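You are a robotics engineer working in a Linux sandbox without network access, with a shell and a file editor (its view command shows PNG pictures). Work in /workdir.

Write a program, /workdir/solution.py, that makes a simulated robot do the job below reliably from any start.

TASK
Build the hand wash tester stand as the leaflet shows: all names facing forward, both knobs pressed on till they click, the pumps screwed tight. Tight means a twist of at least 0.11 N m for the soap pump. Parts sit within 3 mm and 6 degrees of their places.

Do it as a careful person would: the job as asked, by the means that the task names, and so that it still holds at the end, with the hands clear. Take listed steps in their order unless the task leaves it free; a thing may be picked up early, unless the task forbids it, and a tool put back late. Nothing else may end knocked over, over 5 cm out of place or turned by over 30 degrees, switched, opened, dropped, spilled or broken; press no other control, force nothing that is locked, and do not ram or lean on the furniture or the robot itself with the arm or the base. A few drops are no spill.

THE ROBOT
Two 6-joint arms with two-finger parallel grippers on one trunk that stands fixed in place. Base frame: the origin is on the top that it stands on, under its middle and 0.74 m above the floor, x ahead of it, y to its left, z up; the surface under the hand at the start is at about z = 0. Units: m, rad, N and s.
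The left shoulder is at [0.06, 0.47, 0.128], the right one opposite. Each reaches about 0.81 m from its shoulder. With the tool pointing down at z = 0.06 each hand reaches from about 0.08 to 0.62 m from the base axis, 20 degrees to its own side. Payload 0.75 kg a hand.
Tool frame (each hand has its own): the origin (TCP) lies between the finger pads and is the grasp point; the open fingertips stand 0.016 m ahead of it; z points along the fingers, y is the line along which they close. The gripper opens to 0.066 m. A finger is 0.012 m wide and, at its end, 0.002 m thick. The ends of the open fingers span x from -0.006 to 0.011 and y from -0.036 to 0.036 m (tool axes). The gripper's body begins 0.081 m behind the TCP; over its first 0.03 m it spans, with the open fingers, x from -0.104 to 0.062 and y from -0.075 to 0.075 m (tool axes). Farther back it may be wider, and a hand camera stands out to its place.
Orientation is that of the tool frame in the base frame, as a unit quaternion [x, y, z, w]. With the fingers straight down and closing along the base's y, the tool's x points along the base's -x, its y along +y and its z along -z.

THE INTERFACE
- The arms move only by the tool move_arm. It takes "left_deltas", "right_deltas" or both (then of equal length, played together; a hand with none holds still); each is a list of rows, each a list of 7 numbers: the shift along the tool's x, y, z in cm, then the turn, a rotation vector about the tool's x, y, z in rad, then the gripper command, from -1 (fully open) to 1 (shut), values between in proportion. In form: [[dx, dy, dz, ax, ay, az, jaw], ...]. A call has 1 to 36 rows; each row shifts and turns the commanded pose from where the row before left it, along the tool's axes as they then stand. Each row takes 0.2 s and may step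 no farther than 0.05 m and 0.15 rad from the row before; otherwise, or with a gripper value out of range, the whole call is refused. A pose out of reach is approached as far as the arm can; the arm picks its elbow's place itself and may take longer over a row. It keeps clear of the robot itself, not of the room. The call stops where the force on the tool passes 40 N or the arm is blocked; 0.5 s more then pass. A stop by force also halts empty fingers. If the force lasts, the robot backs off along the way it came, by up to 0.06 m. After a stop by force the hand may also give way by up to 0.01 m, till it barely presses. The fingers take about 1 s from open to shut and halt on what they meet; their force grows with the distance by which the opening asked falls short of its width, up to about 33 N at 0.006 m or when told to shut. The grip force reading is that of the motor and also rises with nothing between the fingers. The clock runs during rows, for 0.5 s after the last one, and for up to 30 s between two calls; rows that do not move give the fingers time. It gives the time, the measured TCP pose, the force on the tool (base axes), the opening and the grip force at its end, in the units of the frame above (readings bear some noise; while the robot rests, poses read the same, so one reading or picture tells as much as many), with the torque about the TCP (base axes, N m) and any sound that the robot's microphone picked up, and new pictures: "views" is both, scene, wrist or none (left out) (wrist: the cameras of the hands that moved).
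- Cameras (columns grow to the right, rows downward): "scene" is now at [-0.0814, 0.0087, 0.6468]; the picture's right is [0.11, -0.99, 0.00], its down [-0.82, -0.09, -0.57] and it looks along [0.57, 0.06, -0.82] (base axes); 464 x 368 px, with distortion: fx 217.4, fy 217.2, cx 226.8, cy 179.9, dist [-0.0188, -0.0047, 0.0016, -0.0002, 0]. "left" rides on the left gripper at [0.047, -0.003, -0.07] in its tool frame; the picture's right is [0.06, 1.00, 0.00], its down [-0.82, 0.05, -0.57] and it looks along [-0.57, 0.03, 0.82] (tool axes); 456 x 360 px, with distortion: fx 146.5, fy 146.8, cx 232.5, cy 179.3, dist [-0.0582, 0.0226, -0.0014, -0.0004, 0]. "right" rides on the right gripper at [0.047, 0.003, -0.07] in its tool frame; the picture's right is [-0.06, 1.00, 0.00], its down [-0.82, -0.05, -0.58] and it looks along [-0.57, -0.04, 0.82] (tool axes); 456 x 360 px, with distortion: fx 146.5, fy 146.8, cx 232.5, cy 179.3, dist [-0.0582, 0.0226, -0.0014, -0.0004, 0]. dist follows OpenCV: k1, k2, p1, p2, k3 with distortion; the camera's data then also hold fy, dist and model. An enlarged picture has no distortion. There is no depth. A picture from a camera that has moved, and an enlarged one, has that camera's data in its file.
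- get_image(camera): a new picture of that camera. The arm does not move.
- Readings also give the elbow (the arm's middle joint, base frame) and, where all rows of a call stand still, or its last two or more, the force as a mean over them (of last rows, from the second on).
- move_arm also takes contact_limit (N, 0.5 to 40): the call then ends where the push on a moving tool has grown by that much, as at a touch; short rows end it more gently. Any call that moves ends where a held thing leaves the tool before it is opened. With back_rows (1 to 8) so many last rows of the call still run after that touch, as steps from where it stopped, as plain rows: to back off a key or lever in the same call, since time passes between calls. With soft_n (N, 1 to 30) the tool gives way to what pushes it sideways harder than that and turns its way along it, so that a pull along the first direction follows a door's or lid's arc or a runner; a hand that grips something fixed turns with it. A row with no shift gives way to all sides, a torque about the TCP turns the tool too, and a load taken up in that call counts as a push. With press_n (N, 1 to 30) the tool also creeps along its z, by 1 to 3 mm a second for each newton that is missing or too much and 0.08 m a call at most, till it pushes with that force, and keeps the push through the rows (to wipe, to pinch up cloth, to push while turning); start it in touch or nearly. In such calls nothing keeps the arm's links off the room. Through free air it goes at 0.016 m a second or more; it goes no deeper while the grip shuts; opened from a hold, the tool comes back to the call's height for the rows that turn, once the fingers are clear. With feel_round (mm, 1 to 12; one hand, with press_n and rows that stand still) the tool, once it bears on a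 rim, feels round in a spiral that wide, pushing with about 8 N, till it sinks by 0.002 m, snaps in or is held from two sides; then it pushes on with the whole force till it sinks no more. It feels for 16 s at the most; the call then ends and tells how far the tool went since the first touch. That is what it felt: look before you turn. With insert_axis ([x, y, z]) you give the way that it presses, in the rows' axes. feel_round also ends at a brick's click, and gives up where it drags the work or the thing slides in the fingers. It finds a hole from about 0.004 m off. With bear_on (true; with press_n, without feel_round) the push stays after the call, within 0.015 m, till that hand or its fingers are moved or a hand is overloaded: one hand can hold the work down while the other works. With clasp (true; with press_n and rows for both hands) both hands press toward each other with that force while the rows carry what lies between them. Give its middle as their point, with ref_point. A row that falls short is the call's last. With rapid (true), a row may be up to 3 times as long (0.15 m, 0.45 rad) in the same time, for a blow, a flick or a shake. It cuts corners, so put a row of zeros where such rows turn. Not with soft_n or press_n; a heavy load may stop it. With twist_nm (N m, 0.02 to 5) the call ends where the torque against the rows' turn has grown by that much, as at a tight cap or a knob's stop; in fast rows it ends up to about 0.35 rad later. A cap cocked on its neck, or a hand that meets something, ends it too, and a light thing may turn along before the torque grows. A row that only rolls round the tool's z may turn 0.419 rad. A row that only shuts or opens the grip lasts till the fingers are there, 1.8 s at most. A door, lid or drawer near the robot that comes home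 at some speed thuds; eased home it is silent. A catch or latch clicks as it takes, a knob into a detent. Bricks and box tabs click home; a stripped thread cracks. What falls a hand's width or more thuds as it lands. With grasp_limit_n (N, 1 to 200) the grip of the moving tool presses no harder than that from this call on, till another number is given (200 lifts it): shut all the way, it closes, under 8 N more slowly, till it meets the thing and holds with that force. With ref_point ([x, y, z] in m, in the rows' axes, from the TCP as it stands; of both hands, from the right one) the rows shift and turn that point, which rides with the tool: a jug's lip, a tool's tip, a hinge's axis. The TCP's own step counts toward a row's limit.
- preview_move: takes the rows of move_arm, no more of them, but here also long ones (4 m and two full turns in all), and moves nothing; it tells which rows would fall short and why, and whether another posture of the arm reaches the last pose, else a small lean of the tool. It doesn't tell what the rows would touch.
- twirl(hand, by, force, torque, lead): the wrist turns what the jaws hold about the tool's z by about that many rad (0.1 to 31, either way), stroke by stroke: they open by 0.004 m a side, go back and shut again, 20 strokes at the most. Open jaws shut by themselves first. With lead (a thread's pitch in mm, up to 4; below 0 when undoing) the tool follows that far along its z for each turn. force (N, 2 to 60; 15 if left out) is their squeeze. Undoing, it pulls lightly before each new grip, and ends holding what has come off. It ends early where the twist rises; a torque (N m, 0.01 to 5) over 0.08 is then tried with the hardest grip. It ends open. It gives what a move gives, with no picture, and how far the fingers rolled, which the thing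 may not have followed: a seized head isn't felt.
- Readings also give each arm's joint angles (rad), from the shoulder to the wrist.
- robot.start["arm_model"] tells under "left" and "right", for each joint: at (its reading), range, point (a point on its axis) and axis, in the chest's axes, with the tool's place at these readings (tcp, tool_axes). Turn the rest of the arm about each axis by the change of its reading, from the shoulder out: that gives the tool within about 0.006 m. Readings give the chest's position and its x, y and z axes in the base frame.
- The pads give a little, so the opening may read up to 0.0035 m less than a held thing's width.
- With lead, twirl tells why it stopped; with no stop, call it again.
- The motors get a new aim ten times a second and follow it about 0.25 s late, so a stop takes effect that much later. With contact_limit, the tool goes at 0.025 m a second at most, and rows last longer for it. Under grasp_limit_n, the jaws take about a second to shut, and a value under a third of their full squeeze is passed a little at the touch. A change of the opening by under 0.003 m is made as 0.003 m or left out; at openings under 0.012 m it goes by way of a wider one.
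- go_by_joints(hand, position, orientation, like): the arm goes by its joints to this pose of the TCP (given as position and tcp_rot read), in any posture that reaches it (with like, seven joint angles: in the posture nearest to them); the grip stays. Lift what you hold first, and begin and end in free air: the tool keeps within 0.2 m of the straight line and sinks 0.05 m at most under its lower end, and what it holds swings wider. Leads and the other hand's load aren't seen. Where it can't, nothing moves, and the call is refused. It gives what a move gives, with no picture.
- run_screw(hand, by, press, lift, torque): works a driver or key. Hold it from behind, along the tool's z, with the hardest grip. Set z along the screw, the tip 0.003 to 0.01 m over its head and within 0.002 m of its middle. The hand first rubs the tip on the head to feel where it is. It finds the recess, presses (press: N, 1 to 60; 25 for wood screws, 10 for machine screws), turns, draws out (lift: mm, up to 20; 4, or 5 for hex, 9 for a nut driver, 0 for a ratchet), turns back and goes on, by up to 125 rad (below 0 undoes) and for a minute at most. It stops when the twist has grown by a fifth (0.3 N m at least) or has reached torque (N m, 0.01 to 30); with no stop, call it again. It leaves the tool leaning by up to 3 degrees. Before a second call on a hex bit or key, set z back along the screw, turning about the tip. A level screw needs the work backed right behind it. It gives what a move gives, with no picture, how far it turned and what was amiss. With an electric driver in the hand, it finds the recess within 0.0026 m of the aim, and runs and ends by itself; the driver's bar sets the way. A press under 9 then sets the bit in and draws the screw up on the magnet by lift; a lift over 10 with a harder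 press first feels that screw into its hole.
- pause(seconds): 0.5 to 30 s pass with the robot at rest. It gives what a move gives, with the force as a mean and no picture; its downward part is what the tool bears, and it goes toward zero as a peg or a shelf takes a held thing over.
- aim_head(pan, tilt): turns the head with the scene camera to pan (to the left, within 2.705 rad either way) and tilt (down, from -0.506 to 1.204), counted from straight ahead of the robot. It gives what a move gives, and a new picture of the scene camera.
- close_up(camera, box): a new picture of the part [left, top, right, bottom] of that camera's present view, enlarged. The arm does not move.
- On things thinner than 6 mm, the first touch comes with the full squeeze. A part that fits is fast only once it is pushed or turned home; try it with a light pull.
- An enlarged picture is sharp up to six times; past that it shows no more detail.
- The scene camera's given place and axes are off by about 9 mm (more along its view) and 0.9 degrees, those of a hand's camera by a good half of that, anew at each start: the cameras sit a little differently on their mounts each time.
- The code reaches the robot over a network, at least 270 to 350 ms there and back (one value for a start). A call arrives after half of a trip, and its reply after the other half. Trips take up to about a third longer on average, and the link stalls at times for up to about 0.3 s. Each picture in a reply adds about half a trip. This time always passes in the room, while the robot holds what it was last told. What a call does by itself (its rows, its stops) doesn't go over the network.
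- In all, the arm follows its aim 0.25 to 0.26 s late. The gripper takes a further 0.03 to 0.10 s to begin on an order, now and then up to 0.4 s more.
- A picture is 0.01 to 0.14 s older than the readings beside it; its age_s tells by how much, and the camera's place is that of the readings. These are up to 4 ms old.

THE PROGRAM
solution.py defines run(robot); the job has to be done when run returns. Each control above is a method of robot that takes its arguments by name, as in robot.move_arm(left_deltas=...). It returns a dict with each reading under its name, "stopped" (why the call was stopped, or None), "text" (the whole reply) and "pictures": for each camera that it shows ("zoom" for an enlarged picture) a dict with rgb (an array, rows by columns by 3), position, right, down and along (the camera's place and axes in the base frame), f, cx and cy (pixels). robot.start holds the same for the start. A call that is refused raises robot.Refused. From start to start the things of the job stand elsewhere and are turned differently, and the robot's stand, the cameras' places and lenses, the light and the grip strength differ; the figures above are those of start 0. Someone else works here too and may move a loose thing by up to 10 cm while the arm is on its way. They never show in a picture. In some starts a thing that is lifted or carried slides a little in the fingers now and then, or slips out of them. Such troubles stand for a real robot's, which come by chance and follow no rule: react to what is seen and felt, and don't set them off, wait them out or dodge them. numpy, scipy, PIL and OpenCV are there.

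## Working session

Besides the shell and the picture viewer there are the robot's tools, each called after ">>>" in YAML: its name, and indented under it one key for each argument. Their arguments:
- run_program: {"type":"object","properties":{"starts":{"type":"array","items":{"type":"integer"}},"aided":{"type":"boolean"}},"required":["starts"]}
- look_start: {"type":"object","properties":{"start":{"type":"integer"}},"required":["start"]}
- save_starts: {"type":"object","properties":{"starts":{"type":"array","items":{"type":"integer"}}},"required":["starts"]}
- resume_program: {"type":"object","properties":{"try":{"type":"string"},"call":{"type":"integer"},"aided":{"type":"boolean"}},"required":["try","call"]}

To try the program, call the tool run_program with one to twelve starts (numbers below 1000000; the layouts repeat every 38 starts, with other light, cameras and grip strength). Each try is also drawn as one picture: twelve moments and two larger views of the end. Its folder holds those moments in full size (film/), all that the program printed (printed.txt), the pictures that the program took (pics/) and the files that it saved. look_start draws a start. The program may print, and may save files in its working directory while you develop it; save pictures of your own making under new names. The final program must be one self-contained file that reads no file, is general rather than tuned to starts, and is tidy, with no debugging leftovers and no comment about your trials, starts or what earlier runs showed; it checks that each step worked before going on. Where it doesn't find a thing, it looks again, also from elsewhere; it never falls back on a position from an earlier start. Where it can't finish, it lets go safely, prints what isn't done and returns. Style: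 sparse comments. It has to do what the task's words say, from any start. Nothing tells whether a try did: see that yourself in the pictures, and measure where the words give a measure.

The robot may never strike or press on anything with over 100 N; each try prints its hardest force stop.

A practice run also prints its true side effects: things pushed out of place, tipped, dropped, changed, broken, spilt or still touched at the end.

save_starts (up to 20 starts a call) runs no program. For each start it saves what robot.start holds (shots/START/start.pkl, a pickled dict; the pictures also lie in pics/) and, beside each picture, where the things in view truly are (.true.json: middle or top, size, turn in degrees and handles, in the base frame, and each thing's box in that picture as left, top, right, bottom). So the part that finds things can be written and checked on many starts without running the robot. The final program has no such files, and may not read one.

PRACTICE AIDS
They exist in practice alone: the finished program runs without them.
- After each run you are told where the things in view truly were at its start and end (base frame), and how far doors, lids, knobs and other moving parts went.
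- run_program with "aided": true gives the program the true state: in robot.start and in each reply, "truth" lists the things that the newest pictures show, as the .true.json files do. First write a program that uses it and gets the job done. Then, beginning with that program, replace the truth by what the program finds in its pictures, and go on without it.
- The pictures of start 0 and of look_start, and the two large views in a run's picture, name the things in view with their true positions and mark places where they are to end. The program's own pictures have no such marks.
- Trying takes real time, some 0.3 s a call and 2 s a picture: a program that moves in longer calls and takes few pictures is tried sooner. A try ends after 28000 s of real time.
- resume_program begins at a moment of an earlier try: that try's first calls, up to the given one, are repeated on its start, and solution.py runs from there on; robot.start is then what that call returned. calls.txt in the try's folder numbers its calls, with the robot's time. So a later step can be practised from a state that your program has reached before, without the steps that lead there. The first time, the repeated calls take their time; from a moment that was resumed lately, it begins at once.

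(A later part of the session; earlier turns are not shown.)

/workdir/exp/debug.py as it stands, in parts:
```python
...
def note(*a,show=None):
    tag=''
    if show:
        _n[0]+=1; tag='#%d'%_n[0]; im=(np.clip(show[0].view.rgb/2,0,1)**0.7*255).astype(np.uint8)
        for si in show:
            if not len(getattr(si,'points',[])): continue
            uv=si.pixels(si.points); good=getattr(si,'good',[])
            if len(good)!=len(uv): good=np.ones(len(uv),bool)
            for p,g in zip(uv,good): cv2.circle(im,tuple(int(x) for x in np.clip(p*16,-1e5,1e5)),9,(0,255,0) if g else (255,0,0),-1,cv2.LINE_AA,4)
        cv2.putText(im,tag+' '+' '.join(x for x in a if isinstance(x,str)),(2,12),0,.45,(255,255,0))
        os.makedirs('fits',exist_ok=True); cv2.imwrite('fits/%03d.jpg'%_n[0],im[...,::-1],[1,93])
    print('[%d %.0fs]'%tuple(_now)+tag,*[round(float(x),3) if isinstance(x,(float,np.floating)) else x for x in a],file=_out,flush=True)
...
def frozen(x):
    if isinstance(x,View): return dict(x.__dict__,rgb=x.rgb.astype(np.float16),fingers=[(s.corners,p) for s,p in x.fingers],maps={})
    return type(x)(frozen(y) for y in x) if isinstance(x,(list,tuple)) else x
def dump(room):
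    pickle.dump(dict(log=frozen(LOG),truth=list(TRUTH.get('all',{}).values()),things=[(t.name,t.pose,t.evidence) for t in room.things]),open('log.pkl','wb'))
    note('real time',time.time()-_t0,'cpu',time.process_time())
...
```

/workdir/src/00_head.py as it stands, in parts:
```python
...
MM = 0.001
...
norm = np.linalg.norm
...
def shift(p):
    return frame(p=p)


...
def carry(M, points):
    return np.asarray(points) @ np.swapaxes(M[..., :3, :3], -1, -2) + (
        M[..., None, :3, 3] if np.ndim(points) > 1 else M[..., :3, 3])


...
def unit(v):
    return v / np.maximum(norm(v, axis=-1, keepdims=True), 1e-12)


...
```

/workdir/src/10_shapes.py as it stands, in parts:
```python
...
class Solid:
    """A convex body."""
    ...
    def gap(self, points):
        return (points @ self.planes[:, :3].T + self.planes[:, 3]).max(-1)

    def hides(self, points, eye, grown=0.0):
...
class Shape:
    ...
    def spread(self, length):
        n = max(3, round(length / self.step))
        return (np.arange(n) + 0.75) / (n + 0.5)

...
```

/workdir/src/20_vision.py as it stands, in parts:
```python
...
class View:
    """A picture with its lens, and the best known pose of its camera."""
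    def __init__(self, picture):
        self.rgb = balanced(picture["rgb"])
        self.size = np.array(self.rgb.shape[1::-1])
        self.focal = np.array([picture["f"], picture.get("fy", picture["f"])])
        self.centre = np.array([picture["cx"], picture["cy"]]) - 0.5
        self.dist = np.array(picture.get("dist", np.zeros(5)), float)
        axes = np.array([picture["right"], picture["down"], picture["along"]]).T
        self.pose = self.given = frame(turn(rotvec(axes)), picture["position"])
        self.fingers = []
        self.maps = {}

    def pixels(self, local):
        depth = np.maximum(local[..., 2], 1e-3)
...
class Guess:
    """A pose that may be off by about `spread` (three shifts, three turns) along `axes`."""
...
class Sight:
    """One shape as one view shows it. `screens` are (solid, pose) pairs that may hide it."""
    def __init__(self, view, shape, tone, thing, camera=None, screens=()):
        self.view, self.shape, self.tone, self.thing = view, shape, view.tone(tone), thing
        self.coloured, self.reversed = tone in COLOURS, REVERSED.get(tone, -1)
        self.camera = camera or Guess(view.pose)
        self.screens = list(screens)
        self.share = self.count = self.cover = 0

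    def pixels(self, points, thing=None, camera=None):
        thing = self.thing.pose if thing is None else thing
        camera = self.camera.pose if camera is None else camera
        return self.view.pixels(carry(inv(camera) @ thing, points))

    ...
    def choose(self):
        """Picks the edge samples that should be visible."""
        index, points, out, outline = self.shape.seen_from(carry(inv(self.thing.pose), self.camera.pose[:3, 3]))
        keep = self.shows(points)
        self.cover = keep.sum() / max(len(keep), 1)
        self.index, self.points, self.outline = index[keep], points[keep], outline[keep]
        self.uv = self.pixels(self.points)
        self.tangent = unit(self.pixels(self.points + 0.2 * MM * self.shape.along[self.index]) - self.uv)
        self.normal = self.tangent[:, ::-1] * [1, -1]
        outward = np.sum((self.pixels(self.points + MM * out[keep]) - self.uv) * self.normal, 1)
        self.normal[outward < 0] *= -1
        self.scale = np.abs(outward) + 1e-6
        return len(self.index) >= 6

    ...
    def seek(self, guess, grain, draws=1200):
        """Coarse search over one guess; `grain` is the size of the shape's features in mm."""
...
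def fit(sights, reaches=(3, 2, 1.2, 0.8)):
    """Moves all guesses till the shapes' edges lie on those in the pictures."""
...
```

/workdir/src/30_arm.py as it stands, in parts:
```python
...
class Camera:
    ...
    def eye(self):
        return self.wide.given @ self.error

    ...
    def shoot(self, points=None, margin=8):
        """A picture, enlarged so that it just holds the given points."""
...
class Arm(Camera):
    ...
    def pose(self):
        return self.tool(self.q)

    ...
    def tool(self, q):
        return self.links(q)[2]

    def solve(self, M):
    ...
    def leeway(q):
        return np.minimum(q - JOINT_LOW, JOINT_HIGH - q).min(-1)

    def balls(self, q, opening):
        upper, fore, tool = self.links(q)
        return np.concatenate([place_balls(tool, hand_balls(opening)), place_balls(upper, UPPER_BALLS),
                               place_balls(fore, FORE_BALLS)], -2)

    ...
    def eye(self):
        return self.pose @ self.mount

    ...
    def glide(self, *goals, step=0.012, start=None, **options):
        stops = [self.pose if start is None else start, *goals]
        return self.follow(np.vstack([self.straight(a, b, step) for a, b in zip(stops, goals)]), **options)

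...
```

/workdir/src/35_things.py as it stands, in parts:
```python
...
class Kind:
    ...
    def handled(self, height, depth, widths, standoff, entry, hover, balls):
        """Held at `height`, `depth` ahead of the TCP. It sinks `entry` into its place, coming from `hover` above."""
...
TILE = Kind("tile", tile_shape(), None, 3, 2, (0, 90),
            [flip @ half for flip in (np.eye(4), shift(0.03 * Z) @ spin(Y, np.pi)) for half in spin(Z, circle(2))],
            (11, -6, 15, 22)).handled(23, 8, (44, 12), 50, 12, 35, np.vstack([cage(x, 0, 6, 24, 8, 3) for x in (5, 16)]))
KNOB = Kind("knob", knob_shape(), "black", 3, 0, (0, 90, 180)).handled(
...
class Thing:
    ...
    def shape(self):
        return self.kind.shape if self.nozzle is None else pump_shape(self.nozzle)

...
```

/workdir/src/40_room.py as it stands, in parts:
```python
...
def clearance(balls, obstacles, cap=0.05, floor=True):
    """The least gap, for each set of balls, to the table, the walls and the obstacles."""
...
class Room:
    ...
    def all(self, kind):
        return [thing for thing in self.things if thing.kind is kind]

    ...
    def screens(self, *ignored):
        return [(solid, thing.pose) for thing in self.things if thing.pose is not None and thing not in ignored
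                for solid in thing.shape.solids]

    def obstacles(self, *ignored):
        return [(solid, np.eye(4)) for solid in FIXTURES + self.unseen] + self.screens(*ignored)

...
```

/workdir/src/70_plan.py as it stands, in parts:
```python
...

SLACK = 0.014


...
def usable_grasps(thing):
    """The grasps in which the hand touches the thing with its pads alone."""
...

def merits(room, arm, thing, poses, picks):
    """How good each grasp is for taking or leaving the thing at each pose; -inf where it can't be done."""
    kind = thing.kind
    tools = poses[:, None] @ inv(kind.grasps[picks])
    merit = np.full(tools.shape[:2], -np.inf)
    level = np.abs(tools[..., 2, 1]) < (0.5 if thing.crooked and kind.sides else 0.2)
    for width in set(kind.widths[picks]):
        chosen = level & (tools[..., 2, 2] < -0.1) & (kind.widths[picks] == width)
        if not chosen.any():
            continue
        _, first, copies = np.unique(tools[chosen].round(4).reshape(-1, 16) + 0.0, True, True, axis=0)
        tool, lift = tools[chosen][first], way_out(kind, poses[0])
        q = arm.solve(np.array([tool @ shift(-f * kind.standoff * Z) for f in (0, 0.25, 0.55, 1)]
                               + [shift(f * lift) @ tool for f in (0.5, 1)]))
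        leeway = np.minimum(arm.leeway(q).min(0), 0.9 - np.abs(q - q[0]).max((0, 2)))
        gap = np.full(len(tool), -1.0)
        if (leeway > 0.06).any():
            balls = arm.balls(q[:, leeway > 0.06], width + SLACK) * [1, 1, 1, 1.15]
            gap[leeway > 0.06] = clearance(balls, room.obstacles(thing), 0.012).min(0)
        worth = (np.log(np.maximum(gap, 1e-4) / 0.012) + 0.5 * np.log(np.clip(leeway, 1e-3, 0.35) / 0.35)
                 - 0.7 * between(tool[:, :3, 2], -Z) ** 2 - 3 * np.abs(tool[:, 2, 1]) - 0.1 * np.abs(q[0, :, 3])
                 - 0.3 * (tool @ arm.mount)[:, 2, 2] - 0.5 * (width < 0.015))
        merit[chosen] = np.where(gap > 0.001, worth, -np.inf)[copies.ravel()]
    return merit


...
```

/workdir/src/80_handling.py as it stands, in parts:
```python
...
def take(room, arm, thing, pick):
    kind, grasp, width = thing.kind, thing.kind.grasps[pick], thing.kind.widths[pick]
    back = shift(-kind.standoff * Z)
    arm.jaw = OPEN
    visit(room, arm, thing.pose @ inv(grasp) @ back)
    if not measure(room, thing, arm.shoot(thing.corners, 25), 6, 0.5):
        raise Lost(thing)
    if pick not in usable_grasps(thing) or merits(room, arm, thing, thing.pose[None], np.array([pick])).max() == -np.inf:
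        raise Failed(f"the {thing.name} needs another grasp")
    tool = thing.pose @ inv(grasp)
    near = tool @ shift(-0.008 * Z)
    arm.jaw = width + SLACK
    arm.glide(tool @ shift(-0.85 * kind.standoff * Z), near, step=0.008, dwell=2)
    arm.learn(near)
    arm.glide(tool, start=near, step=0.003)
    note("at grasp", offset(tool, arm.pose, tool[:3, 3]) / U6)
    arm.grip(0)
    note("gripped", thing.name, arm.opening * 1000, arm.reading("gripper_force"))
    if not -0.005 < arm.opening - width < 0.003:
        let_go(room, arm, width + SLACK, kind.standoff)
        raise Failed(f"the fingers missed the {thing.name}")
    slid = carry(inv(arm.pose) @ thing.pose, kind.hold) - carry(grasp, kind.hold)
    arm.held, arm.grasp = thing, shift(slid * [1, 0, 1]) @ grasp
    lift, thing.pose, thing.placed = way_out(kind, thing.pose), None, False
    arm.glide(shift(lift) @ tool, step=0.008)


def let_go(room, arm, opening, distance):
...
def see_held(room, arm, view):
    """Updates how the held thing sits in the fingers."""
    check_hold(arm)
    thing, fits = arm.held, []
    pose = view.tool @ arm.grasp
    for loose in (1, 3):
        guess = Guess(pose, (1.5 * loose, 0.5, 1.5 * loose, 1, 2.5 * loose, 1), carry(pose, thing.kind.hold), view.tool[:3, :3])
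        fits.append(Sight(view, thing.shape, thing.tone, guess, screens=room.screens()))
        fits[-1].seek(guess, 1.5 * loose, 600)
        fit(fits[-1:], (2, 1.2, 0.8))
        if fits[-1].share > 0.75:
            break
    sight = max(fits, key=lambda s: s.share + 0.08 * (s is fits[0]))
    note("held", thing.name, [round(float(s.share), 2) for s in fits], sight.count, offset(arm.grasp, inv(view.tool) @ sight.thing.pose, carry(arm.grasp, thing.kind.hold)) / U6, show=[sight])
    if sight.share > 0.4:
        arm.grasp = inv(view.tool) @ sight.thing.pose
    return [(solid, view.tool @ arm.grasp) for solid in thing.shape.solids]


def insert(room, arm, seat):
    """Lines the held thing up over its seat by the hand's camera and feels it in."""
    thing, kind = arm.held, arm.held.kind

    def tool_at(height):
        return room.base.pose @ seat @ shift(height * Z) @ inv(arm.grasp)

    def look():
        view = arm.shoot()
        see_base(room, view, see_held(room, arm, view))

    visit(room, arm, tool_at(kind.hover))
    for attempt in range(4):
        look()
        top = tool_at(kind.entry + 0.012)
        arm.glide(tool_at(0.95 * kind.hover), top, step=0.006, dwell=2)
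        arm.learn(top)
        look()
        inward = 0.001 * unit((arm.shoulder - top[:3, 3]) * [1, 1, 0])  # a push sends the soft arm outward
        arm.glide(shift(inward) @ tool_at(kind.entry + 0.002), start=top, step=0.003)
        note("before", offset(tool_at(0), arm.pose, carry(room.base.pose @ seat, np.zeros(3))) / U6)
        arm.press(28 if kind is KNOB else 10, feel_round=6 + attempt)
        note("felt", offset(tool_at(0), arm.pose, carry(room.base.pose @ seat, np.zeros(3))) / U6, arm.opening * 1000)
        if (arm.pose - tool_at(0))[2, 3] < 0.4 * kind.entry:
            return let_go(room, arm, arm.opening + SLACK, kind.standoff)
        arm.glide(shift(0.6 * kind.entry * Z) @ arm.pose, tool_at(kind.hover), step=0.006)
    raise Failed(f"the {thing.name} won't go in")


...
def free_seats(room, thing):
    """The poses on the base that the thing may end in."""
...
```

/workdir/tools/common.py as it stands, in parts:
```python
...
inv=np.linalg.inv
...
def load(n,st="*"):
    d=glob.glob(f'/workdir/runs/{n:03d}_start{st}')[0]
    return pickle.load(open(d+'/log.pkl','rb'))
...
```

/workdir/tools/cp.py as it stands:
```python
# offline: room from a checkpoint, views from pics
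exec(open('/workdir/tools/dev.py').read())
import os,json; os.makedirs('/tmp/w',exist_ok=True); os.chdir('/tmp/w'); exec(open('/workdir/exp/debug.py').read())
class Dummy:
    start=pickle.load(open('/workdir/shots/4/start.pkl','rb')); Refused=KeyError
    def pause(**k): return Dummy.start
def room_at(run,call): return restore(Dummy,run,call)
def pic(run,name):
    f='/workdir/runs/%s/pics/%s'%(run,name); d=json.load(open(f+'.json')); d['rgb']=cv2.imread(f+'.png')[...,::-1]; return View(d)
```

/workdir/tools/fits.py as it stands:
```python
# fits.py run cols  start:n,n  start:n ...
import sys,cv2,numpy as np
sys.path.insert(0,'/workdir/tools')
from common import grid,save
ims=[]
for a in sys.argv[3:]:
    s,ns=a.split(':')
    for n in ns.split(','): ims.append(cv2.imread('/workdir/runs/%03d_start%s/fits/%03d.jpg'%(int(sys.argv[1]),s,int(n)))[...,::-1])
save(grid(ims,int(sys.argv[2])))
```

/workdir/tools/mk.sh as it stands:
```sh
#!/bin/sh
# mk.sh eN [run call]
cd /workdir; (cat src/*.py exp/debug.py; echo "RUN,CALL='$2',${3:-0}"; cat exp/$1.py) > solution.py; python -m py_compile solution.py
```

View /workdir/view/a.png

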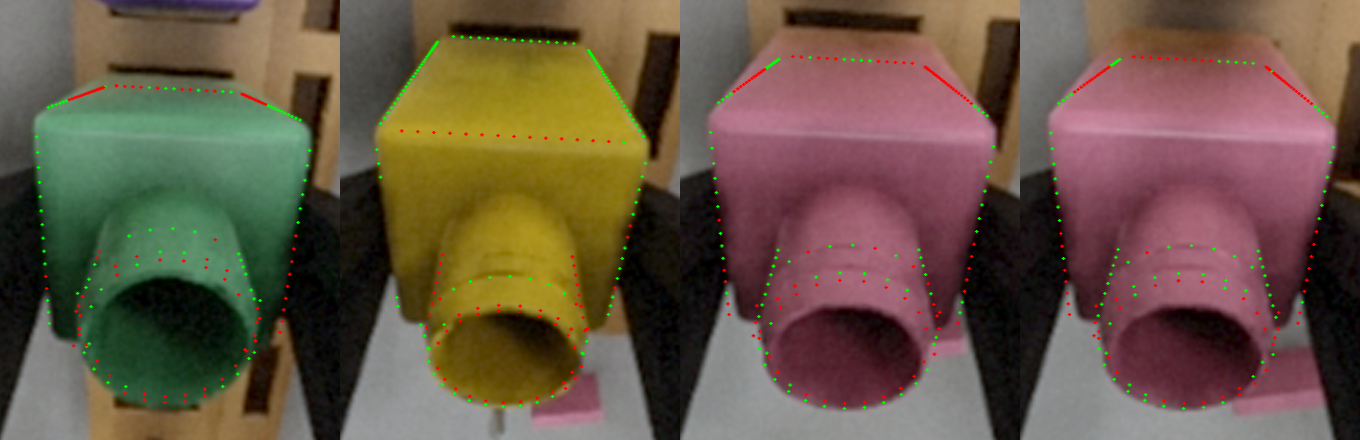

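```bash
cd /workdir && python - <<'E'
p='src/20_vision.py'; s=open(p).read()
s=s.replace("""        self.cover = keep.sum() / max(len(keep), 1)
        self.index, self.points, self.outline = index[keep], points[keep], outline[keep]
        self.uv = self.pixels(self.points)
        self.tangent = unit(self.pixels(self.points + 0.2 * MM * self.shape.along[self.index]) - self.uv)
""","""        self.cover = keep.sum() / max(len(keep), 1)
        uv = self.pixels(points)
        tangent = self.pixels(points + 0.2 * MM * self.shape.along[index]) - uv
        if keep.any():  # thin out the edges that look short
            keep &= norm(tangent, axis=1) > index * 0.618 % 1 * 0.8 * np.median(norm(tangent[keep], axis=1))
        self.index, self.points, self.outline = index[keep], points[keep], outline[keep]
        self.uv, self.tangent = uv[keep], unit(tangent[keep])
""")
s=s.replace("""        self.fingers = []
        self.maps = {}
""","""        self.fingers = []
        self.maps = {}
        self.raw = picture  # note(
""")
s=s.replace("""        self.share = self.count = self.cover = 0
""","""        self.share = self.count = self.cover = 0
        self.tone_name = tone  # note(
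""")
open(p,'w').write(s)
p='src/80_handling.py'; s=open(p).read()
a=s.index("    for loose in (1, 3):"); b=s.index('    note("held"')
s=s[:a]+'''    for spread in ((2, 0.5, 2, 0.3, 0.3, 0.3), (4, 0.6, 4, 1.5, 8, 1.5)):
        guess = Guess(pose, spread, carry(pose, thing.kind.hold), view.tool[:3, :3])
        fits.append(Sight(view, thing.shape, thing.tone, guess, screens=room.screens()))
        fits[-1].seek(guess, 0.7 * spread[0], 800)
        fit(fits[-1:], (2, 1.2, 0.8))
    sight = max(fits, key=lambda s: s.share + 0.08 * (s is fits[0]))
'''+s[b:]
s=s.replace("""    arm.glide(shift(lift) @ tool, step=0.008)
""","""    arm.glide(shift(lift) @ tool, step=0.008)
    see_held(room, arm, arm.shoot())
""")
open(p,'w').write(s)
p='exp/debug.py'; s=open(p).read()
s=s.replace("""        os.makedirs('fits',exist_ok=True);""","""        os.makedirs('fits',exist_ok=True); si=show[0]; v=si.view
        if hasattr(v,'raw'): pickle.dump(dict(a=a,raw=dict(v.raw,rgb=cv2.imencode('.png',v.raw['rgb'])[1]),pose=v.pose,tool=getattr(v,'tool',None),fingers=[(x.corners,p) for x,p in v.fingers],tone=si.tone_name,guess=si.thing.__dict__,screens=[(x.corners,p) for x,p in si.screens],truth=TRUTH.get('now')),open('fits/%03d.pkl'%_n[0],'wb'))
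       """)
s=s.replace("maps={})\n    return type","maps={},raw=None)\n    return type")
open(p,'w').write(s)
E
cat >> tools/cp.py <<'E'
def logged(run,n,shape):
    d=pickle.load(open('/workdir/runs/%s/fits/%03d.pkl'%(run,n),'rb')); v=View(dict(d['raw'],rgb=cv2.imdecode(d['raw']['rgb'],1))); v.pose=d['pose']; v.tool=d['tool']; v.fingers=[(Solid(c),p) for c,p in d['fingers']]
    g=Guess(np.eye(4)); g.__dict__.update(d['guess']); s=Sight(v,shape,d['tone'],g,screens=[(Solid(c),p) for c,p in d['screens']]); s.truth=d['truth']; s.a=d['a']; return s
E
tools/mk.sh e8 012_start4 162
```

```text
(no output)
```

>>> resume_program:
  try: "012_start4"
  call: 162
  aided: true

```text
start 4: the program ran to its end; ended at 695 s after 92 calls; force stops 0; side effects: none; picture: runs/013_start4/film.png
truly, at the start (base frame, m): tester base middle [0.319, 0.011, 0.048], turned -86.0 degrees; pink tester bottle middle [0.506, 0.274, 0.047], turned -123.0 degrees; pink scent tile middle [0.277, 0.234, 0.015], turned -164.0 degrees; yellow tester bottle middle [0.583, 0.388, 0.047], turned 126.0 degrees; yellow scent tile middle [0.134, 0.235, 0.015], turned -175.0 degrees; green tester bottle middle [0.358, 0.386, 0.047], turned -39.0 degrees; green scent tile middle [0.131, 0.134, 0.015], turned -101.0 degrees; purple tester bottle middle [0.395, 0.225, 0.047], turned -23.0 degrees; purple scent tile middle [0.115, 0.024, 0.015], turned 142.0 degrees; locking bar middle [0.447, -0.029, 0.015], turned -86.0 degrees; soap pump middle [0.453, -0.367, 0.019], turned 77.0 degrees; soap pump middle [0.217, -0.097, 0.019], turned -55.0 degrees; soap pump middle [0.229, -0.252, 0.019], turned -143.0 degrees; soap pump middle [0.385, -0.38, 0.019], turned -143.0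 degrees; locking knob middle [0.202, 0.046, 0.009], turned 50.0 degrees; locking knob middle [0.189, -0.194, 0.009], turned 79.0 degrees
truly, at the end (base frame, m): tester base middle [0.319, 0.011, 0.048], turned -87.0 degrees; pink tester bottle middle [0.33, 0.101, 0.055], turned -87.0 degrees; pink scent tile middle [0.277, 0.234, 0.015], turned -164.0 degrees; yellow tester bottle middle [0.333, 0.042, 0.055], turned -87.0 degrees; yellow scent tile middle [0.134, 0.235, 0.015], turned -175.0 degrees; green tester bottle middle [0.337, -0.019, 0.055], turned -87.0 degrees; green scent tile middle [0.12, -0.044, 0.015], turned 0.0 degrees; purple tester bottle middle [0.34, -0.078, 0.055], turned -87.0 degrees; purple scent tile middle [0.289, -0.081, 0.031], turned -87.0 degrees; locking bar middle [0.447, -0.029, 0.015], turned -86.0 degrees; soap pump middle [0.453, -0.367, 0.019], turned 77.0 degrees; soap pump middle [0.217, -0.097, 0.019], turned -55.0 degrees; soap pump middle [0.229, -0.252, 0.019], turned -143.0 degrees; soap pump middle [0.385, -0.38, 0.019], turned -143.0 degrees; locking knob middle [0.202, 0.046, 0.009], turned 50.0 degrees; locking knob middle [0.189, -0.194, 0.009], turned 79.0 degrees
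```

```bash
cd /workdir; cat > tools/dbg.sh <<'E'
#!/bin/sh
# dbg.sh run_start [from-call] [to-call]
awk -v a=${2:-0} -v b=${3:-99999} '{n=substr($1,2)+0} n>=a && n<=b' /workdir/runs/$1/debug.txt | sed -E 's/(base.*\]) \[.*\]$/\1/; s/ +/ /g; s/\[ /[/g; s/([0-9]\.[0-9])[0-9]([] ])/\1\2/g; s/^\[([0-9]+) [0-9]+s\]/\1/' | cut -c1-220
E
chmod +x tools/dbg.sh; tools/dbg.sh 013_start4
```

```text
164 CHECKPOINT 164
164 bring pink bottle left 0.4 [0. -0. -1.] [0. 0. -1.]
166#1 measure pink bottle 0.986 1.0 [-3.0 0.5 0.7 -0.0 0.1 1.2]
168 at grasp [0.5 0.9 0.7 0.1 -0.0 -0.0]
169 gripped pink bottle 40.9 32.9
171#2 held pink bottle [1.0, 1.0] 76 [0.7 -0.3 -0.2 0. 0.0 0.0]
173#3 held pink bottle [0.68, 0.5] 52 [0.0 0.0 -0.1 0.0 0.0 0.0]
173#4 base 0.989 86 [-0.4 0.1 -0.1 -0.0 0.2 -0.0]
175#5 held pink bottle [0.67, 0.5] 51 [-0.0 -0.0 -0.0 0.0 0.0 0.0]
175#6 base 0.989 88 [-0.2 0.0 0.1 -0.0 -0.0 0.0]
176 before [-3.6 1.9 21.9 0.3 0.2 -0.2]
177 >> move_arm {'press_n': 10, 'feel_round': 6} the left: [0.0004, -0.0005, -0.0167] | stopped in row 3 (left hand): SANK.
178 felt [0.7 -0.9 0.1 -0.5 -0.2 -0.1] 40.9
183#7 measure base 0.959 0.606 [0.7 -0.0 -0.1 0.0 -0.2 0.0]
183 CHECKPOINT 183
185#8 measure purple tile 0.985 1.0 [-1.1 -1.7 0.2 -0.0 0. -0.3]
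185 bring purple tile right -1.181 [0. -0. -1.] [0. -0. -1.]
188#9 measure purple tile 1.0 1.0 [1.0 1.2 -1.1 0.1 -0.1 0.2]
190 at grasp [-1.1 0.3 1.4 0.3 -0.2 0.1 ]
191 gripped purple tile 42.8 32.9
193#10 held purple tile [1.0, 1.0] 44 [0.5 -0.0 0.1 0.0 0. -0.0]
195#11 held purple tile [0.45, 0.5] 24 [-2.2 -0.0 0.9 0.0 -23.2 0.0]
195#12 base 0.912 146 [0.2 0.4 0.2 -0.0 0.0 -0.2]
197#13 held purple tile [0.49, 1.0] 44 [3.0 0.0 -2.0 0.1 22.1 -0.2]
197#14 base 0.832 114 [0.1 0.2 0.1 -0.1 -0.0 0.3]
198 before [2.5 -1.9 14.9 0.1 -0.1 0.1]
199 >> move_arm {'press_n': 10, 'feel_round': 6} the right: [-0.0053, -0.0003, -0.0121] | stopped in row 3 (right hand): SANK.
200 felt [-0.3 0.5 1.4 -0.4 -1.2 -0.4] 42.8
204 CHECKPOINT 204
206#15 measure green tile 1.0 1.0 [-1.9 -0.9 -0.0 -0.0 0.0 -0.0]
206 detour -27.511 167
206 stage green tile left [0.1 -0.0 0. ]
208#16 measure green tile 1.0 1.0 [0.8 -0.3 0.6 0.0 0.0 -0.0]
210 at grasp [-1.0 -0.5 -0.4 -0.0 -0.0 -0.1]
211 gripped green tile 42.8 32.6
213#17 held green tile [1.0, 1.0] 46 [-1.0 -0.1 0.4 0.0 -0.0 -0. ]
215#18 held green tile [1.0, 1.0] 45 [-0.0 -0.0 -0.0 0.0 -0. -0.0]
220#19 measure green tile 1.0 1.0 [1.3 -0.3 0.7 0.0 -0.0 -0.0]
223#20 measure green tile 0.661 1.0 [-0.4 1.0 -0.7 -0.1 0.0 -0.0]
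223 CHECKPOINT 223
223 detour -27.507 167
223 stage green tile right [0.1 -0.1 0. ]
225#21 measure green tile 1.0 1.0 [0.2 -0.1 -0.3 -0.0 -0.0 0.0]
227 at grasp [-1.6 0.4 0.2 0.1 -0.1 0.3]
228 gripped green tile 42.8 33.3
230#22 held green tile [1.0, 1.0] 43 [0.0 -0.0 0.1 0.0 0. -0.0]
232#23 held green tile [1.0, 1.0] 43 [-0.0 -0.0 -0.0 0.0 0.0 -0.0]
237#24 measure green tile 1.0 1.0 [-0.7 0.8 -0.3 -0.0 -0.0 0.2]
240#25 measure green tile 1.0 1.0 [-0.3 0.1 0.3 0.0 0.0 -0.1]
240 CHECKPOINT 240
240 detour -27.513 168
240 stage green tile right [0.1 -0.0 0. ]
242#26 measure green tile 1.0 1.0 [0.4 -0.1 -0.3 -0.0 -0.0 0.2]
244 at grasp [-0.5 -0.2 0.6 -0.0 0.0 0.2]
245 gripped green tile 42.8 33.1
247#27 held green tile [1.0, 1.0] 45 [-0.2 -0.0 0.3 0.0 -0.0 -0.0]
249#28 held green tile [1.0, 1.0] 45 [-0.0 -0.0 0.0 0.0 -0.0 -0.0]
254#29 measure green tile 1.0 1.0 [-0.2 0.3 -0.5 -0.0 -0.0 -0.3]
```

```bash
cd /workdir && python - <<'E'
p='src/70_plan.py'; s=open(p).read()
s=s.replace("SLACK = 0.014\n","WIDE, NARROW = 0.014, 0.008  # how much wider than a thing the fingers open\n")
s=s.replace("def merits(room, arm, thing, poses, picks):","def merits(room, arm, thing, poses, picks, slack=NARROW):")
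s=s.replace("width + SLACK) * [1, 1, 1, 1.15]","width + slack) * [1, 1, 1, 1.15]")
open(p,'w').write(s)
p='src/80_handling.py'; s=open(p).read()
s=s.replace("""    if pick not in usable_grasps(thing) or merits(room, arm, thing, thing.pose[None], np.array([pick])).max() == -np.inf:
        raise""","""    slacks = [slack for slack in np.linspace(NARROW, WIDE, 4) if merits(room, arm, thing, thing.pose[None], [pick], slack) > -np.inf]
    if not slacks or pick not in usable_grasps(thing):
        raise""")
s=s.replace("arm.jaw = width + SLACK","arm.jaw = opening = width + slacks[-1]")
s=s.replace("let_go(room, arm, width + SLACK, kind.standoff)","let_go(room, arm, opening, kind.standoff)")
s=s.replace("arm.opening + SLACK","arm.opening + NARROW")
s=s.replace("sight = max(fits, key=lambda s: s.share + 0.08 * (s is fits[0]))","sight = fits[int(fits[1].share > max(fits[0].share + 0.08, 0.7))]")
s=s.replace("    if sight.share > 0.4:\n        arm.grasp","    if sight.share > 0.55:\n        arm.grasp")
open(p,'w').write(s)
E
tools/mk.sh e8 013_start4 204
```

```text
(no output)
```

>>> resume_program:
  try: "013_start4"
  call: 204
  aided: true

```text
start 4: the program ran to its end; ended at 694 s after 52 calls; force stops 0; side effects: none; picture: runs/014_start4/film.png
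truly, at the start (base frame, m): tester base middle [0.319, 0.011, 0.048], turned -86.0 degrees; pink tester bottle middle [0.506, 0.274, 0.047], turned -123.0 degrees; pink scent tile middle [0.277, 0.234, 0.015], turned -164.0 degrees; yellow tester bottle middle [0.583, 0.388, 0.047], turned 126.0 degrees; yellow scent tile middle [0.134, 0.235, 0.015], turned -175.0 degrees; green tester bottle middle [0.358, 0.386, 0.047], turned -39.0 degrees; green scent tile middle [0.131, 0.134, 0.015], turned -101.0 degrees; purple tester bottle middle [0.395, 0.225, 0.047], turned -23.0 degrees; purple scent tile middle [0.115, 0.024, 0.015], turned 142.0 degrees; locking bar middle [0.447, -0.029, 0.015], turned -86.0 degrees; soap pump middle [0.453, -0.367, 0.019], turned 77.0 degrees; soap pump middle [0.217, -0.097, 0.019], turned -55.0 degrees; soap pump middle [0.229, -0.252, 0.019], turned -143.0 degrees; soap pump middle [0.385, -0.38, 0.019], turned -143.0 degrees; locking knob middle [0.202, 0.046, 0.009], turned 50.0 degrees; locking knob middle [0.189, -0.194, 0.009], turned 79.0 degrees
truly, at the end (base frame, m): tester base middle [0.319, 0.011, 0.048], turned -87.0 degrees; pink tester bottle middle [0.33, 0.101, 0.055], turned -87.0 degrees; pink scent tile middle [0.277, 0.234, 0.015], turned -164.0 degrees; yellow tester bottle middle [0.333, 0.042, 0.055], turned -87.0 degrees; yellow scent tile middle [0.134, 0.235, 0.015], turned -175.0 degrees; green tester bottle middle [0.337, -0.019, 0.055], turned -87.0 degrees; green scent tile middle [0.099, -0.104, 0.015], turned 0.0 degrees; purple tester bottle middle [0.34, -0.078, 0.055], turned -87.0 degrees; purple scent tile middle [0.289, -0.081, 0.031], turned -87.0 degrees; locking bar middle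 [0.447, -0.029, 0.015], turned -86.0 degrees; soap pump middle [0.453, -0.367, 0.019], turned 77.0 degrees; soap pump middle [0.217, -0.097, 0.019], turned -55.0 degrees; soap pump middle [0.229, -0.252, 0.019], turned -143.0 degrees; soap pump middle [0.385, -0.38, 0.019], turned -143.0 degrees; locking knob middle [0.202, 0.046, 0.009], turned 50.0 degrees; locking knob middle [0.189, -0.194, 0.009], turned 79.0 degrees
```

```bash
cd /workdir; tools/dbg.sh 014_start4 | grep -v "measure\|at grasp" | tail -90
```

```text
206 CHECKPOINT 206
208 detour -27.509 167
208 stage green tile left [0.1 -0.0 0. ]
213 gripped green tile 42.8 32.4
215#3 held green tile [1.0, 1.0] 45 [-1. -0.0 0.6 0.0 -0.0 0. ]
217#4 held green tile [1.0, 1.0] 45 [-0.0 -0.0 -0.0 0.0 -0.0 -0. ]
225 CHECKPOINT 225
225 detour -27.507 167
225 stage green tile right [0.1 -0.1 0. ]
230 gripped green tile 42.8 33.0
232#8 held green tile [1.0, 1.0] 42 [0.2 -0.0 0.4 0.0 -0. -0.0]
234#9 held green tile [1.0, 1.0] 42 [-0.0 -0.0 0.0 0.0 0. -0.0]
242 CHECKPOINT 242
242 detour -27.507 168
242 stage green tile right [0.1 -0.1 0. ]
247 gripped green tile 42.8 32.2
249#13 held green tile [1.0, 1.0] 42 [-0.3 -0.0 0.0 0.0 -0.0 -0.0]
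251#14 held green tile [1.0, 1.0] 42 [-0.0 -0.0 0.0 0.0 -0. -0. ]
```

```bash
cd /workdir && grep -n "def tpose" -A12 tools/common.py; python - <<'E'
import json,glob
for s in (0,4):
    f=glob.glob(f'shots/{s}/**/*scene*.true.json',recursive=True)[0]
    T=json.load(open(f))
    for t in T:
        if 'pump' in t['name'] and s==0 or s==4 and 'pink' in t['name']: print({k:v for k,v in t.items() if k!='box'})
print({t['name'] for t in T})
E
cat > /tmp/b.py <<'E'
exec(open('/workdir/tools/cp.py').read())
room=room_at('013_start4',204); t=room.all(TILE)[2]; g=room.base.pose@free_seats(room,t)
for pick in usable_grasps(t):
    tool=g[0]@inv(TILE.grasps[pick])
    if tool[2,2]>-.9 or TILE.widths[pick]<.02: continue
    for arm in room.arms:
      q = arm.solve(np.array([tool @ shift(-f * TILE.standoff * Z) for f in (0, 0.25, 0.55, 1)]+ [shift(f * .035*Z) @ tool for f in (0.5, 1)]))
      if arm.leeway(q).min()>-.1: print(pick,arm.name,tool[:3,2],arm.leeway(q),clearance(arm.balls(q,.052)*[1,1,1,1.15],room.obstacles(t))*1000)
E
python /tmp/b.py
```

```text
49:def tpose(truth,name,i=0):
50-    t=[t for t in truth if t['name']==name][i]
51-    return T(rz(np.radians(t['yaw'])),[*t['centre'][:2],t['foot_top_z'][0]])
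52-gam=lambda im:(255*(im/255.)**0.6).astype(np.uint8)
53-up=lambda im,s=2:cv2.resize(im,None,fx=s,fy=s,interpolation=cv2.INTER_CUBIC)
36 left [ 0. -0. -1.] [0.43 0.44 0.45 0.46 0.44 0.45] [-0.82  5.02 11.5  19.08  7.07 15.15]
36 right [ 0. -0. -1.] [0.57 0.58 0.6  0.61 0.59 0.6 ] [-0.83  5.03 11.5  19.07  7.07 15.15]
37 left [-0.17 -0.01 -0.99] [0.36 0.36 0.37 0.35 0.37 0.38] [-4.65 -1.    6.65 11.32  3.96  9.82]
37 right [-0.17 -0.01 -0.99] [0.5  0.5  0.51 0.51 0.51 0.53] [-4.65 -1.    6.65 11.32  3.96  9.82]
38 left [-0.34 -0.02 -0.94] [0.27 0.26 0.24 0.09 0.28 0.27] [-10.43  -5.7   -2.3    4.69  -2.79   4.37]
38 right [-0.34 -0.02 -0.94] [0.4  0.4  0.4  0.38 0.42 0.43] [-10.43  -5.7   -2.3    4.69  -2.79   4.37]
70 left [ 0.35  0.02 -0.94] [0.5  0.52 0.54 0.56 0.52 0.53] [-0.83  2.96  9.34 30.48  6.14 18.5 ]
70 right [ 0.35  0.02 -0.94] [0.65 0.68 0.7  0.73 0.68 0.7 ] [-0.82  2.96  9.34 30.48  6.14 18.5 ]
71 left [ 0.18  0.01 -0.98] [0.47 0.49 0.5  0.52 0.49 0.5 ] [-0.82  4.68 10.86 27.82  7.   17.37]
71 right [ 0.18  0.01 -0.98] [0.62 0.64 0.66 0.69 0.64 0.66] [-0.83  4.68 10.86 27.82  7.   17.37]
108 left [ 0. -0. -1.] [0.42 0.43 0.44 0.45 0.43 0.44] [-1.27  3.32  9.   17.07  6.42 12.35]
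108 right [ 0. -0. -1.] [0.56 0.57 0.58 0.6  0.57 0.59] [-1.27  3.32  9.   17.08  6.42 12.35]
109 left [ 0.18  0.01 -0.98] [0.47 0.48 0.5  0.52 0.48 0.5 ] [-0.83  4.85 10.68 25.06  7.06 16.24]
109 right [ 0.18  0.01 -0.98] [0.61 0.63 0.65 0.68 0.63 0.65] [-0.82  4.85 10.68 25.06  7.06 16.24]
110 left [ 0.35  0.02 -0.94] [0.5  0.51 0.53 0.56 0.51 0.53] [-0.83  3.31  9.28 30.14  6.26 18.16]
110 right [ 0.35  0.02 -0.94] [0.65 0.67 0.69 0.73 0.67 0.69] [-0.82  3.31  9.27 30.14  6.26 18.16]
142 left [-0.34 -0.02 -0.94] [0.25 0.24 0.2  0.02 0.25 0.24] [-12.21  -9.2   -4.88   4.42  -6.77   2.59]
142 right [-0.34 -0.02 -0.94] [0.38 0.38 0.38 0.36 0.4  0.41] [-12.21  -9.2   -4.88   4.42  -6.77   2.59]
143 left [-0.17 -0.01 -0.99] [0.34 0.35 0.35 0.32 0.35 0.36] [-7.23 -1.77  2.71 10.33 -0.22  7.57]
143 right [-0.17 -0.01 -0.99] [0.48 0.49 0.49 0.5  0.5  0.51] [-7.23 -1.77  2.71 10.33 -0.22  7.57]Traceback (most recent call last):
  File "<stdin>", line 6, in <module>
TypeError: string indices must be integers, not 'str'
```

```bash
cd /workdir && python - <<'E'
p='src/10_shapes.py'; s=open(p).read()
s=s.replace("""        return (points @ self.planes[:, :3].T + self.planes[:, 3]).max(-1)
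""","""        \"\"\"About how far the points lie outside.\"\"\"
        normals = self.planes[:, :3]
        heights = points @ normals.T + self.planes[:, 3]
        first = heights.max(1)
        second = (heights - first[:, None] * normals[heights.argmax(1)] @ normals.T).max(1)
        return np.where(first > 0, np.hypot(first, second), first)
""")
open(p,'w').write(s)
p='src/35_things.py'; s=open(p).read()
s=s.replace(".handled(23, 8, (44, 12)",".handled(24, 9, (44, 12)")
open(p,'w').write(s)
import json,glob
for s in (0,4):
    f=glob.glob(f'shots/{s}/**/*scene*.true.json',recursive=True)[0]
    T=json.load(open(f))['things']
    for t in T:
        if 'pump' in t['name'] and s==0 or s==4 and 'pink' in t['name']: print({k:v for k,v in t.items() if k!='box'})
print({t['name'] for t in T})
E
python /tmp/b.py | head -4; python - <<'E'
exec(open('/workdir/tools/cp.py').read())
for st in (0,1):
  L=load(9,st); print([(n,p[:3,3].round(3),p[:3,2]) for n,p,e in L['things'] if n in('pump','pump holder','leaflet') and p is not None])
E
```

```text
{'name': 'soap pump', 'centre': [0.575, -0.312, 0.019], 'size': [0.03, 0.041, 0.107], 'yaw': -131.0, 'tilt': 100, 'foot_top_z': [-0.008, 0.046]}
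{'name': 'soap pump', 'centre': [0.305, -0.21, 0.019], 'size': [0.03, 0.041, 0.107], 'yaw': 129.0, 'tilt': 100, 'foot_top_z': [-0.008, 0.046]}
{'name': 'soap pump', 'centre': [0.196, -0.242, 0.019], 'size': [0.03, 0.041, 0.107], 'yaw': 21.0, 'tilt': 100, 'foot_top_z': [-0.008, 0.046]}
{'name': 'soap pump', 'centre': [0.349, -0.301, 0.062], 'size': [0.03, 0.041, 0.107], 'yaw': -19.0, 'tilt': 0, 'foot_top_z': [0.008, 0.115]}
{'name': 'pink tester bottle', 'centre': [0.506, 0.274, 0.047], 'size': [0.042, 0.042, 0.094], 'yaw': -123.0, 'tilt': 0, 'foot_top_z': [0.0, 0.094]}
{'name': 'pink scent tile', 'centre': [0.277, 0.234, 0.015], 'size': [0.044, 0.012, 0.03], 'yaw': -164.0, 'tilt': 0, 'foot_top_z': [0.0, 0.03]}
{'yellow scent tile', 'locking knob', 'pink tester bottle', 'pink scent tile', 'locking bar', 'yellow tester bottle', 'soap pump', 'tester base', 'purple tester bottle', 'purple scent tile', 'green scent tile', 'green tester bottle'}
36 left [ 0. -0. -1.] [0.43 0.44 0.45 0.46 0.44 0.45] [ 2.58  8.13 17.28 24.37 10.5  20.84]
36 right [ 0. -0. -1.] [0.57 0.58 0.6  0.62 0.59 0.6 ] [ 2.58  8.13 17.28 24.37 10.5  20.84]
37 left [-0.17 -0.01 -0.99] [0.36 0.36 0.37 0.34 0.37 0.38] [-0.61  4.59  9.83 16.44  8.57 18.4 ]
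37 right [-0.17 -0.01 -0.99] [0.5  0.5  0.51 0.52 0.51 0.53] [-0.61  4.59  9.83 16.44  8.57 18.4 ]
[('leaflet', array([0.54, 0.02, 0.  ]), array([0., 0., 1.])), ('pump holder', array([ 0.39, -0.26,  0.  ]), array([0., 0., 1.])), ('pump', array([ 0.32, -0.2 ,  0.02]), array([ 0.08,  0.98, -0.2 ])), ('pump', array([ 0.21, -0.26,  0.02]), array([ 0.91, -0.36, -0.2 ])), ('pump', array([ 0.56, -0.32,  0.02]), array([-0.98, -0.12, -0.18])), ('pump', array([0.54, 0.11, 0.02]), array([-0.1 , -0.98, -0.16]))]
[('leaflet', array([0.53, 0.03, 0.  ]), array([0., 0., 1.])), ('pump holder', array([ 0.39, -0.26,  0.  ]), array([-0.,  0.,  1.])), ('pump', array([ 0.3 , -0.29,  0.02]), array([-0.15, -0.97, -0.17])), ('pump', array([ 0.13, -0.03,  0.02]), array([ 0.13,  0.98, -0.16])), ('pump', array([ 0.51, -0.35,  0.02]), array([ 0.33, -0.93, -0.18])), ('pump', array([ 0.23, -0.3 ,  0.02]), array([ 0.02,  0.95, -0.32]))]
```

```bash
cd /workdir && tools/mk.sh e8 013_start4 204
```

```text
(no output)
```

>>> resume_program:
  try: "013_start4"
  call: 204
  aided: true

```text
start 4: the program ran to its end; ended at 743 s after 69 calls; force stops 0; side effects: tester bar is still touched; picture: runs/015_start4/film.png
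truly, at the start (base frame, m): tester base middle [0.319, 0.011, 0.048], turned -86.0 degrees; pink tester bottle middle [0.506, 0.274, 0.047], turned -123.0 degrees; pink scent tile middle [0.277, 0.234, 0.015], turned -164.0 degrees; yellow tester bottle middle [0.583, 0.388, 0.047], turned 126.0 degrees; yellow scent tile middle [0.134, 0.235, 0.015], turned -175.0 degrees; green tester bottle middle [0.358, 0.386, 0.047], turned -39.0 degrees; green scent tile middle [0.131, 0.134, 0.015], turned -101.0 degrees; purple tester bottle middle [0.395, 0.225, 0.047], turned -23.0 degrees; purple scent tile middle [0.115, 0.024, 0.015], turned 142.0 degrees; locking bar middle [0.447, -0.029, 0.015], turned -86.0 degrees; soap pump middle [0.453, -0.367, 0.019], turned 77.0 degrees; soap pump middle [0.217, -0.097, 0.019], turned -55.0 degrees; soap pump middle [0.229, -0.252, 0.019], turned -143.0 degrees; soap pump middle [0.385, -0.38, 0.019], turned -143.0 degrees; locking knob middle [0.202, 0.046, 0.009], turned 50.0 degrees; locking knob middle [0.189, -0.194, 0.009], turned 79.0 degrees
truly, at the end (base frame, m): tester base middle [0.319, 0.011, 0.048], turned -87.0 degrees; pink tester bottle middle [0.33, 0.101, 0.055], turned -87.0 degrees; pink scent tile middle [0.279, 0.098, 0.031], turned -87.0 degrees; yellow tester bottle middle [0.334, 0.041, 0.055], turned -87.0 degrees; yellow scent tile middle [0.283, 0.038, 0.031], turned -87.0 degrees; green tester bottle middle [0.337, -0.019, 0.055], turned -87.0 degrees; green scent tile middle [0.285, -0.021, 0.031], turned -86.0 degrees; purple tester bottle middle [0.34, -0.078, 0.055], turned -87.0 degrees; purple scent tile middle [0.289, -0.081, 0.031], turned -87.0 degrees; locking bar middle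 [0.335, 0.012, 0.114], turned -86.0 degrees; soap pump middle [0.453, -0.367, 0.019], turned 77.0 degrees; soap pump middle [0.217, -0.097, 0.019], turned -55.0 degrees; soap pump middle [0.229, -0.252, 0.019], turned -143.0 degrees; soap pump middle [0.385, -0.38, 0.019], turned -143.0 degrees; locking knob middle [0.202, 0.046, 0.009], turned 50.0 degrees; locking knob middle [0.189, -0.194, 0.009], turned 79.0 degrees
the base isn't where it was
```

```bash
cd /workdir; tools/dbg.sh 015_start4 | grep -v "measure\|at grasp" | tail -100
```

```text
206 CHECKPOINT 206
208 bring green tile left -1.062 [0. -0. -1.] [0. -0. -1.]
213 gripped green tile 42.8 32.7
215#3 held green tile [1.0, 1.0] 48 [-0.7 -0.1 0.3 0.0 -0.0 -0. ]
217#4 held green tile [0.42, 0.4] 20 [-0.0 -0. -0.0 0.0 0. -0.0]
217#5 base 0.991 114 [-0.8 -0.9 0.0 0.2 0.1 -0.3]
219#6 held green tile [0.42, 0.4] 20 [-0.0 0. -0.0 0.0 0. -0.0]
219#7 base 0.899 98 [0.3 0.3 -0.1 -0.1 0.0 0.0]
220 before [1.4 3.1 14.1 0.2 -0.1 0.6 ]
221 >> move_arm {'press_n': 10, 'feel_round': 6} the left: [-0.0046, 0.0004, -0.0119] | stopped in row 3 (left hand): SANK.
222 felt [-1.2 0.0 0.0 -1.1 -1.1 0.2] 42.8
226 CHECKPOINT 226
226 bring yellow tile left -1.052 [0. 0. -1.] [0. -0. -1.]
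231 gripped yellow tile 42.8 33.3
233#9 held yellow tile [1.0, 1.0] 43 [-2.2 -0.0 1.0 0.0 -0.0 -0.0]
235#10 held yellow tile [1.0, 1.0] 43 [0.9 -0.1 -1.1 -0.0 0.0 0.0]
235#11 base 0.848 139 [-0.5 0.0 0.3 -0.0 -0.2 -0.0]
237#12 held yellow tile [1.0, 1.0] 43 [0.1 -0.1 -0.3 0. 0.0 0.0]
237#13 base 0.802 130 [-0.2 0.3 -0.3 -0.0 0.0 -0.0]
238 before [-1.6 2.7 14.5 0.1 0.1 0.1]
239 >> move_arm {'press_n': 10, 'feel_round': 6} the left: [0.0, 0.0001, -0.0089] | stopped in row 3 (left hand): SANK.
240 felt [-0.2 -1.1 0.9 -0.7 -0.3 0.0] 42.8
244 CHECKPOINT 244
246 bring pink tile left -1.0 [0. 0. -1.] [0. -0. -1.]
251 gripped pink tile 42.8 33.1
253#16 held pink tile [1.0, 1.0] 48 [-0.2 -0.1 0.0 0.0 0. -0.0]
255#17 held pink tile [1.0, 1.0] 49 [0.6 -0.1 -0.8 0.0 0.0 0. ]
255#18 base 0.8 80 [0.4 0.2 -0.0 0.0 0.1 0.1]
257#19 held pink tile [1.0, 1.0] 49 [0.0 -0.0 -0.2 0. 0.0 0.0]
257#20 base 0.727 80 [-0.0 0.3 -0.6 0.1 -0.2 0.1 ]
258 before [-0.5 -0.7 15.7 -0.1 -0.2 -0.0]
259 >> move_arm {'press_n': 10, 'feel_round': 6} the left: [-0.0017, 0.0019, -0.0114] | stopped in row 3 (left hand): SANK.
260 felt [-1.5 -1.6 2.0 -0.2 -0.0 -0.8] 42.8
264 CHECKPOINT 264
264 bring bar right -0.8 [-0.0 0.1 -0.9] [-0. 0.1 -0.9]
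269 gripped bar 39.3 32.7
271#22 held bar [0.98, 0.9] 164 [0.2 0.0 0.0 -0.0 -0.1 0.3]
273#23 held bar [1.0, 1.0] 168 [-0.0 -0. 0.0 0. 0.0 -0.0]
273#24 base 0.395 15 [0.0 -0.9 0.3 -0.1 0.3 -0.1]
273 FAILED the base isn't where it was
```

```bash
cd /workdir; python tools/fits.py 15 3 4:4,20,22,23,24,21
```

```text
(no output)
```

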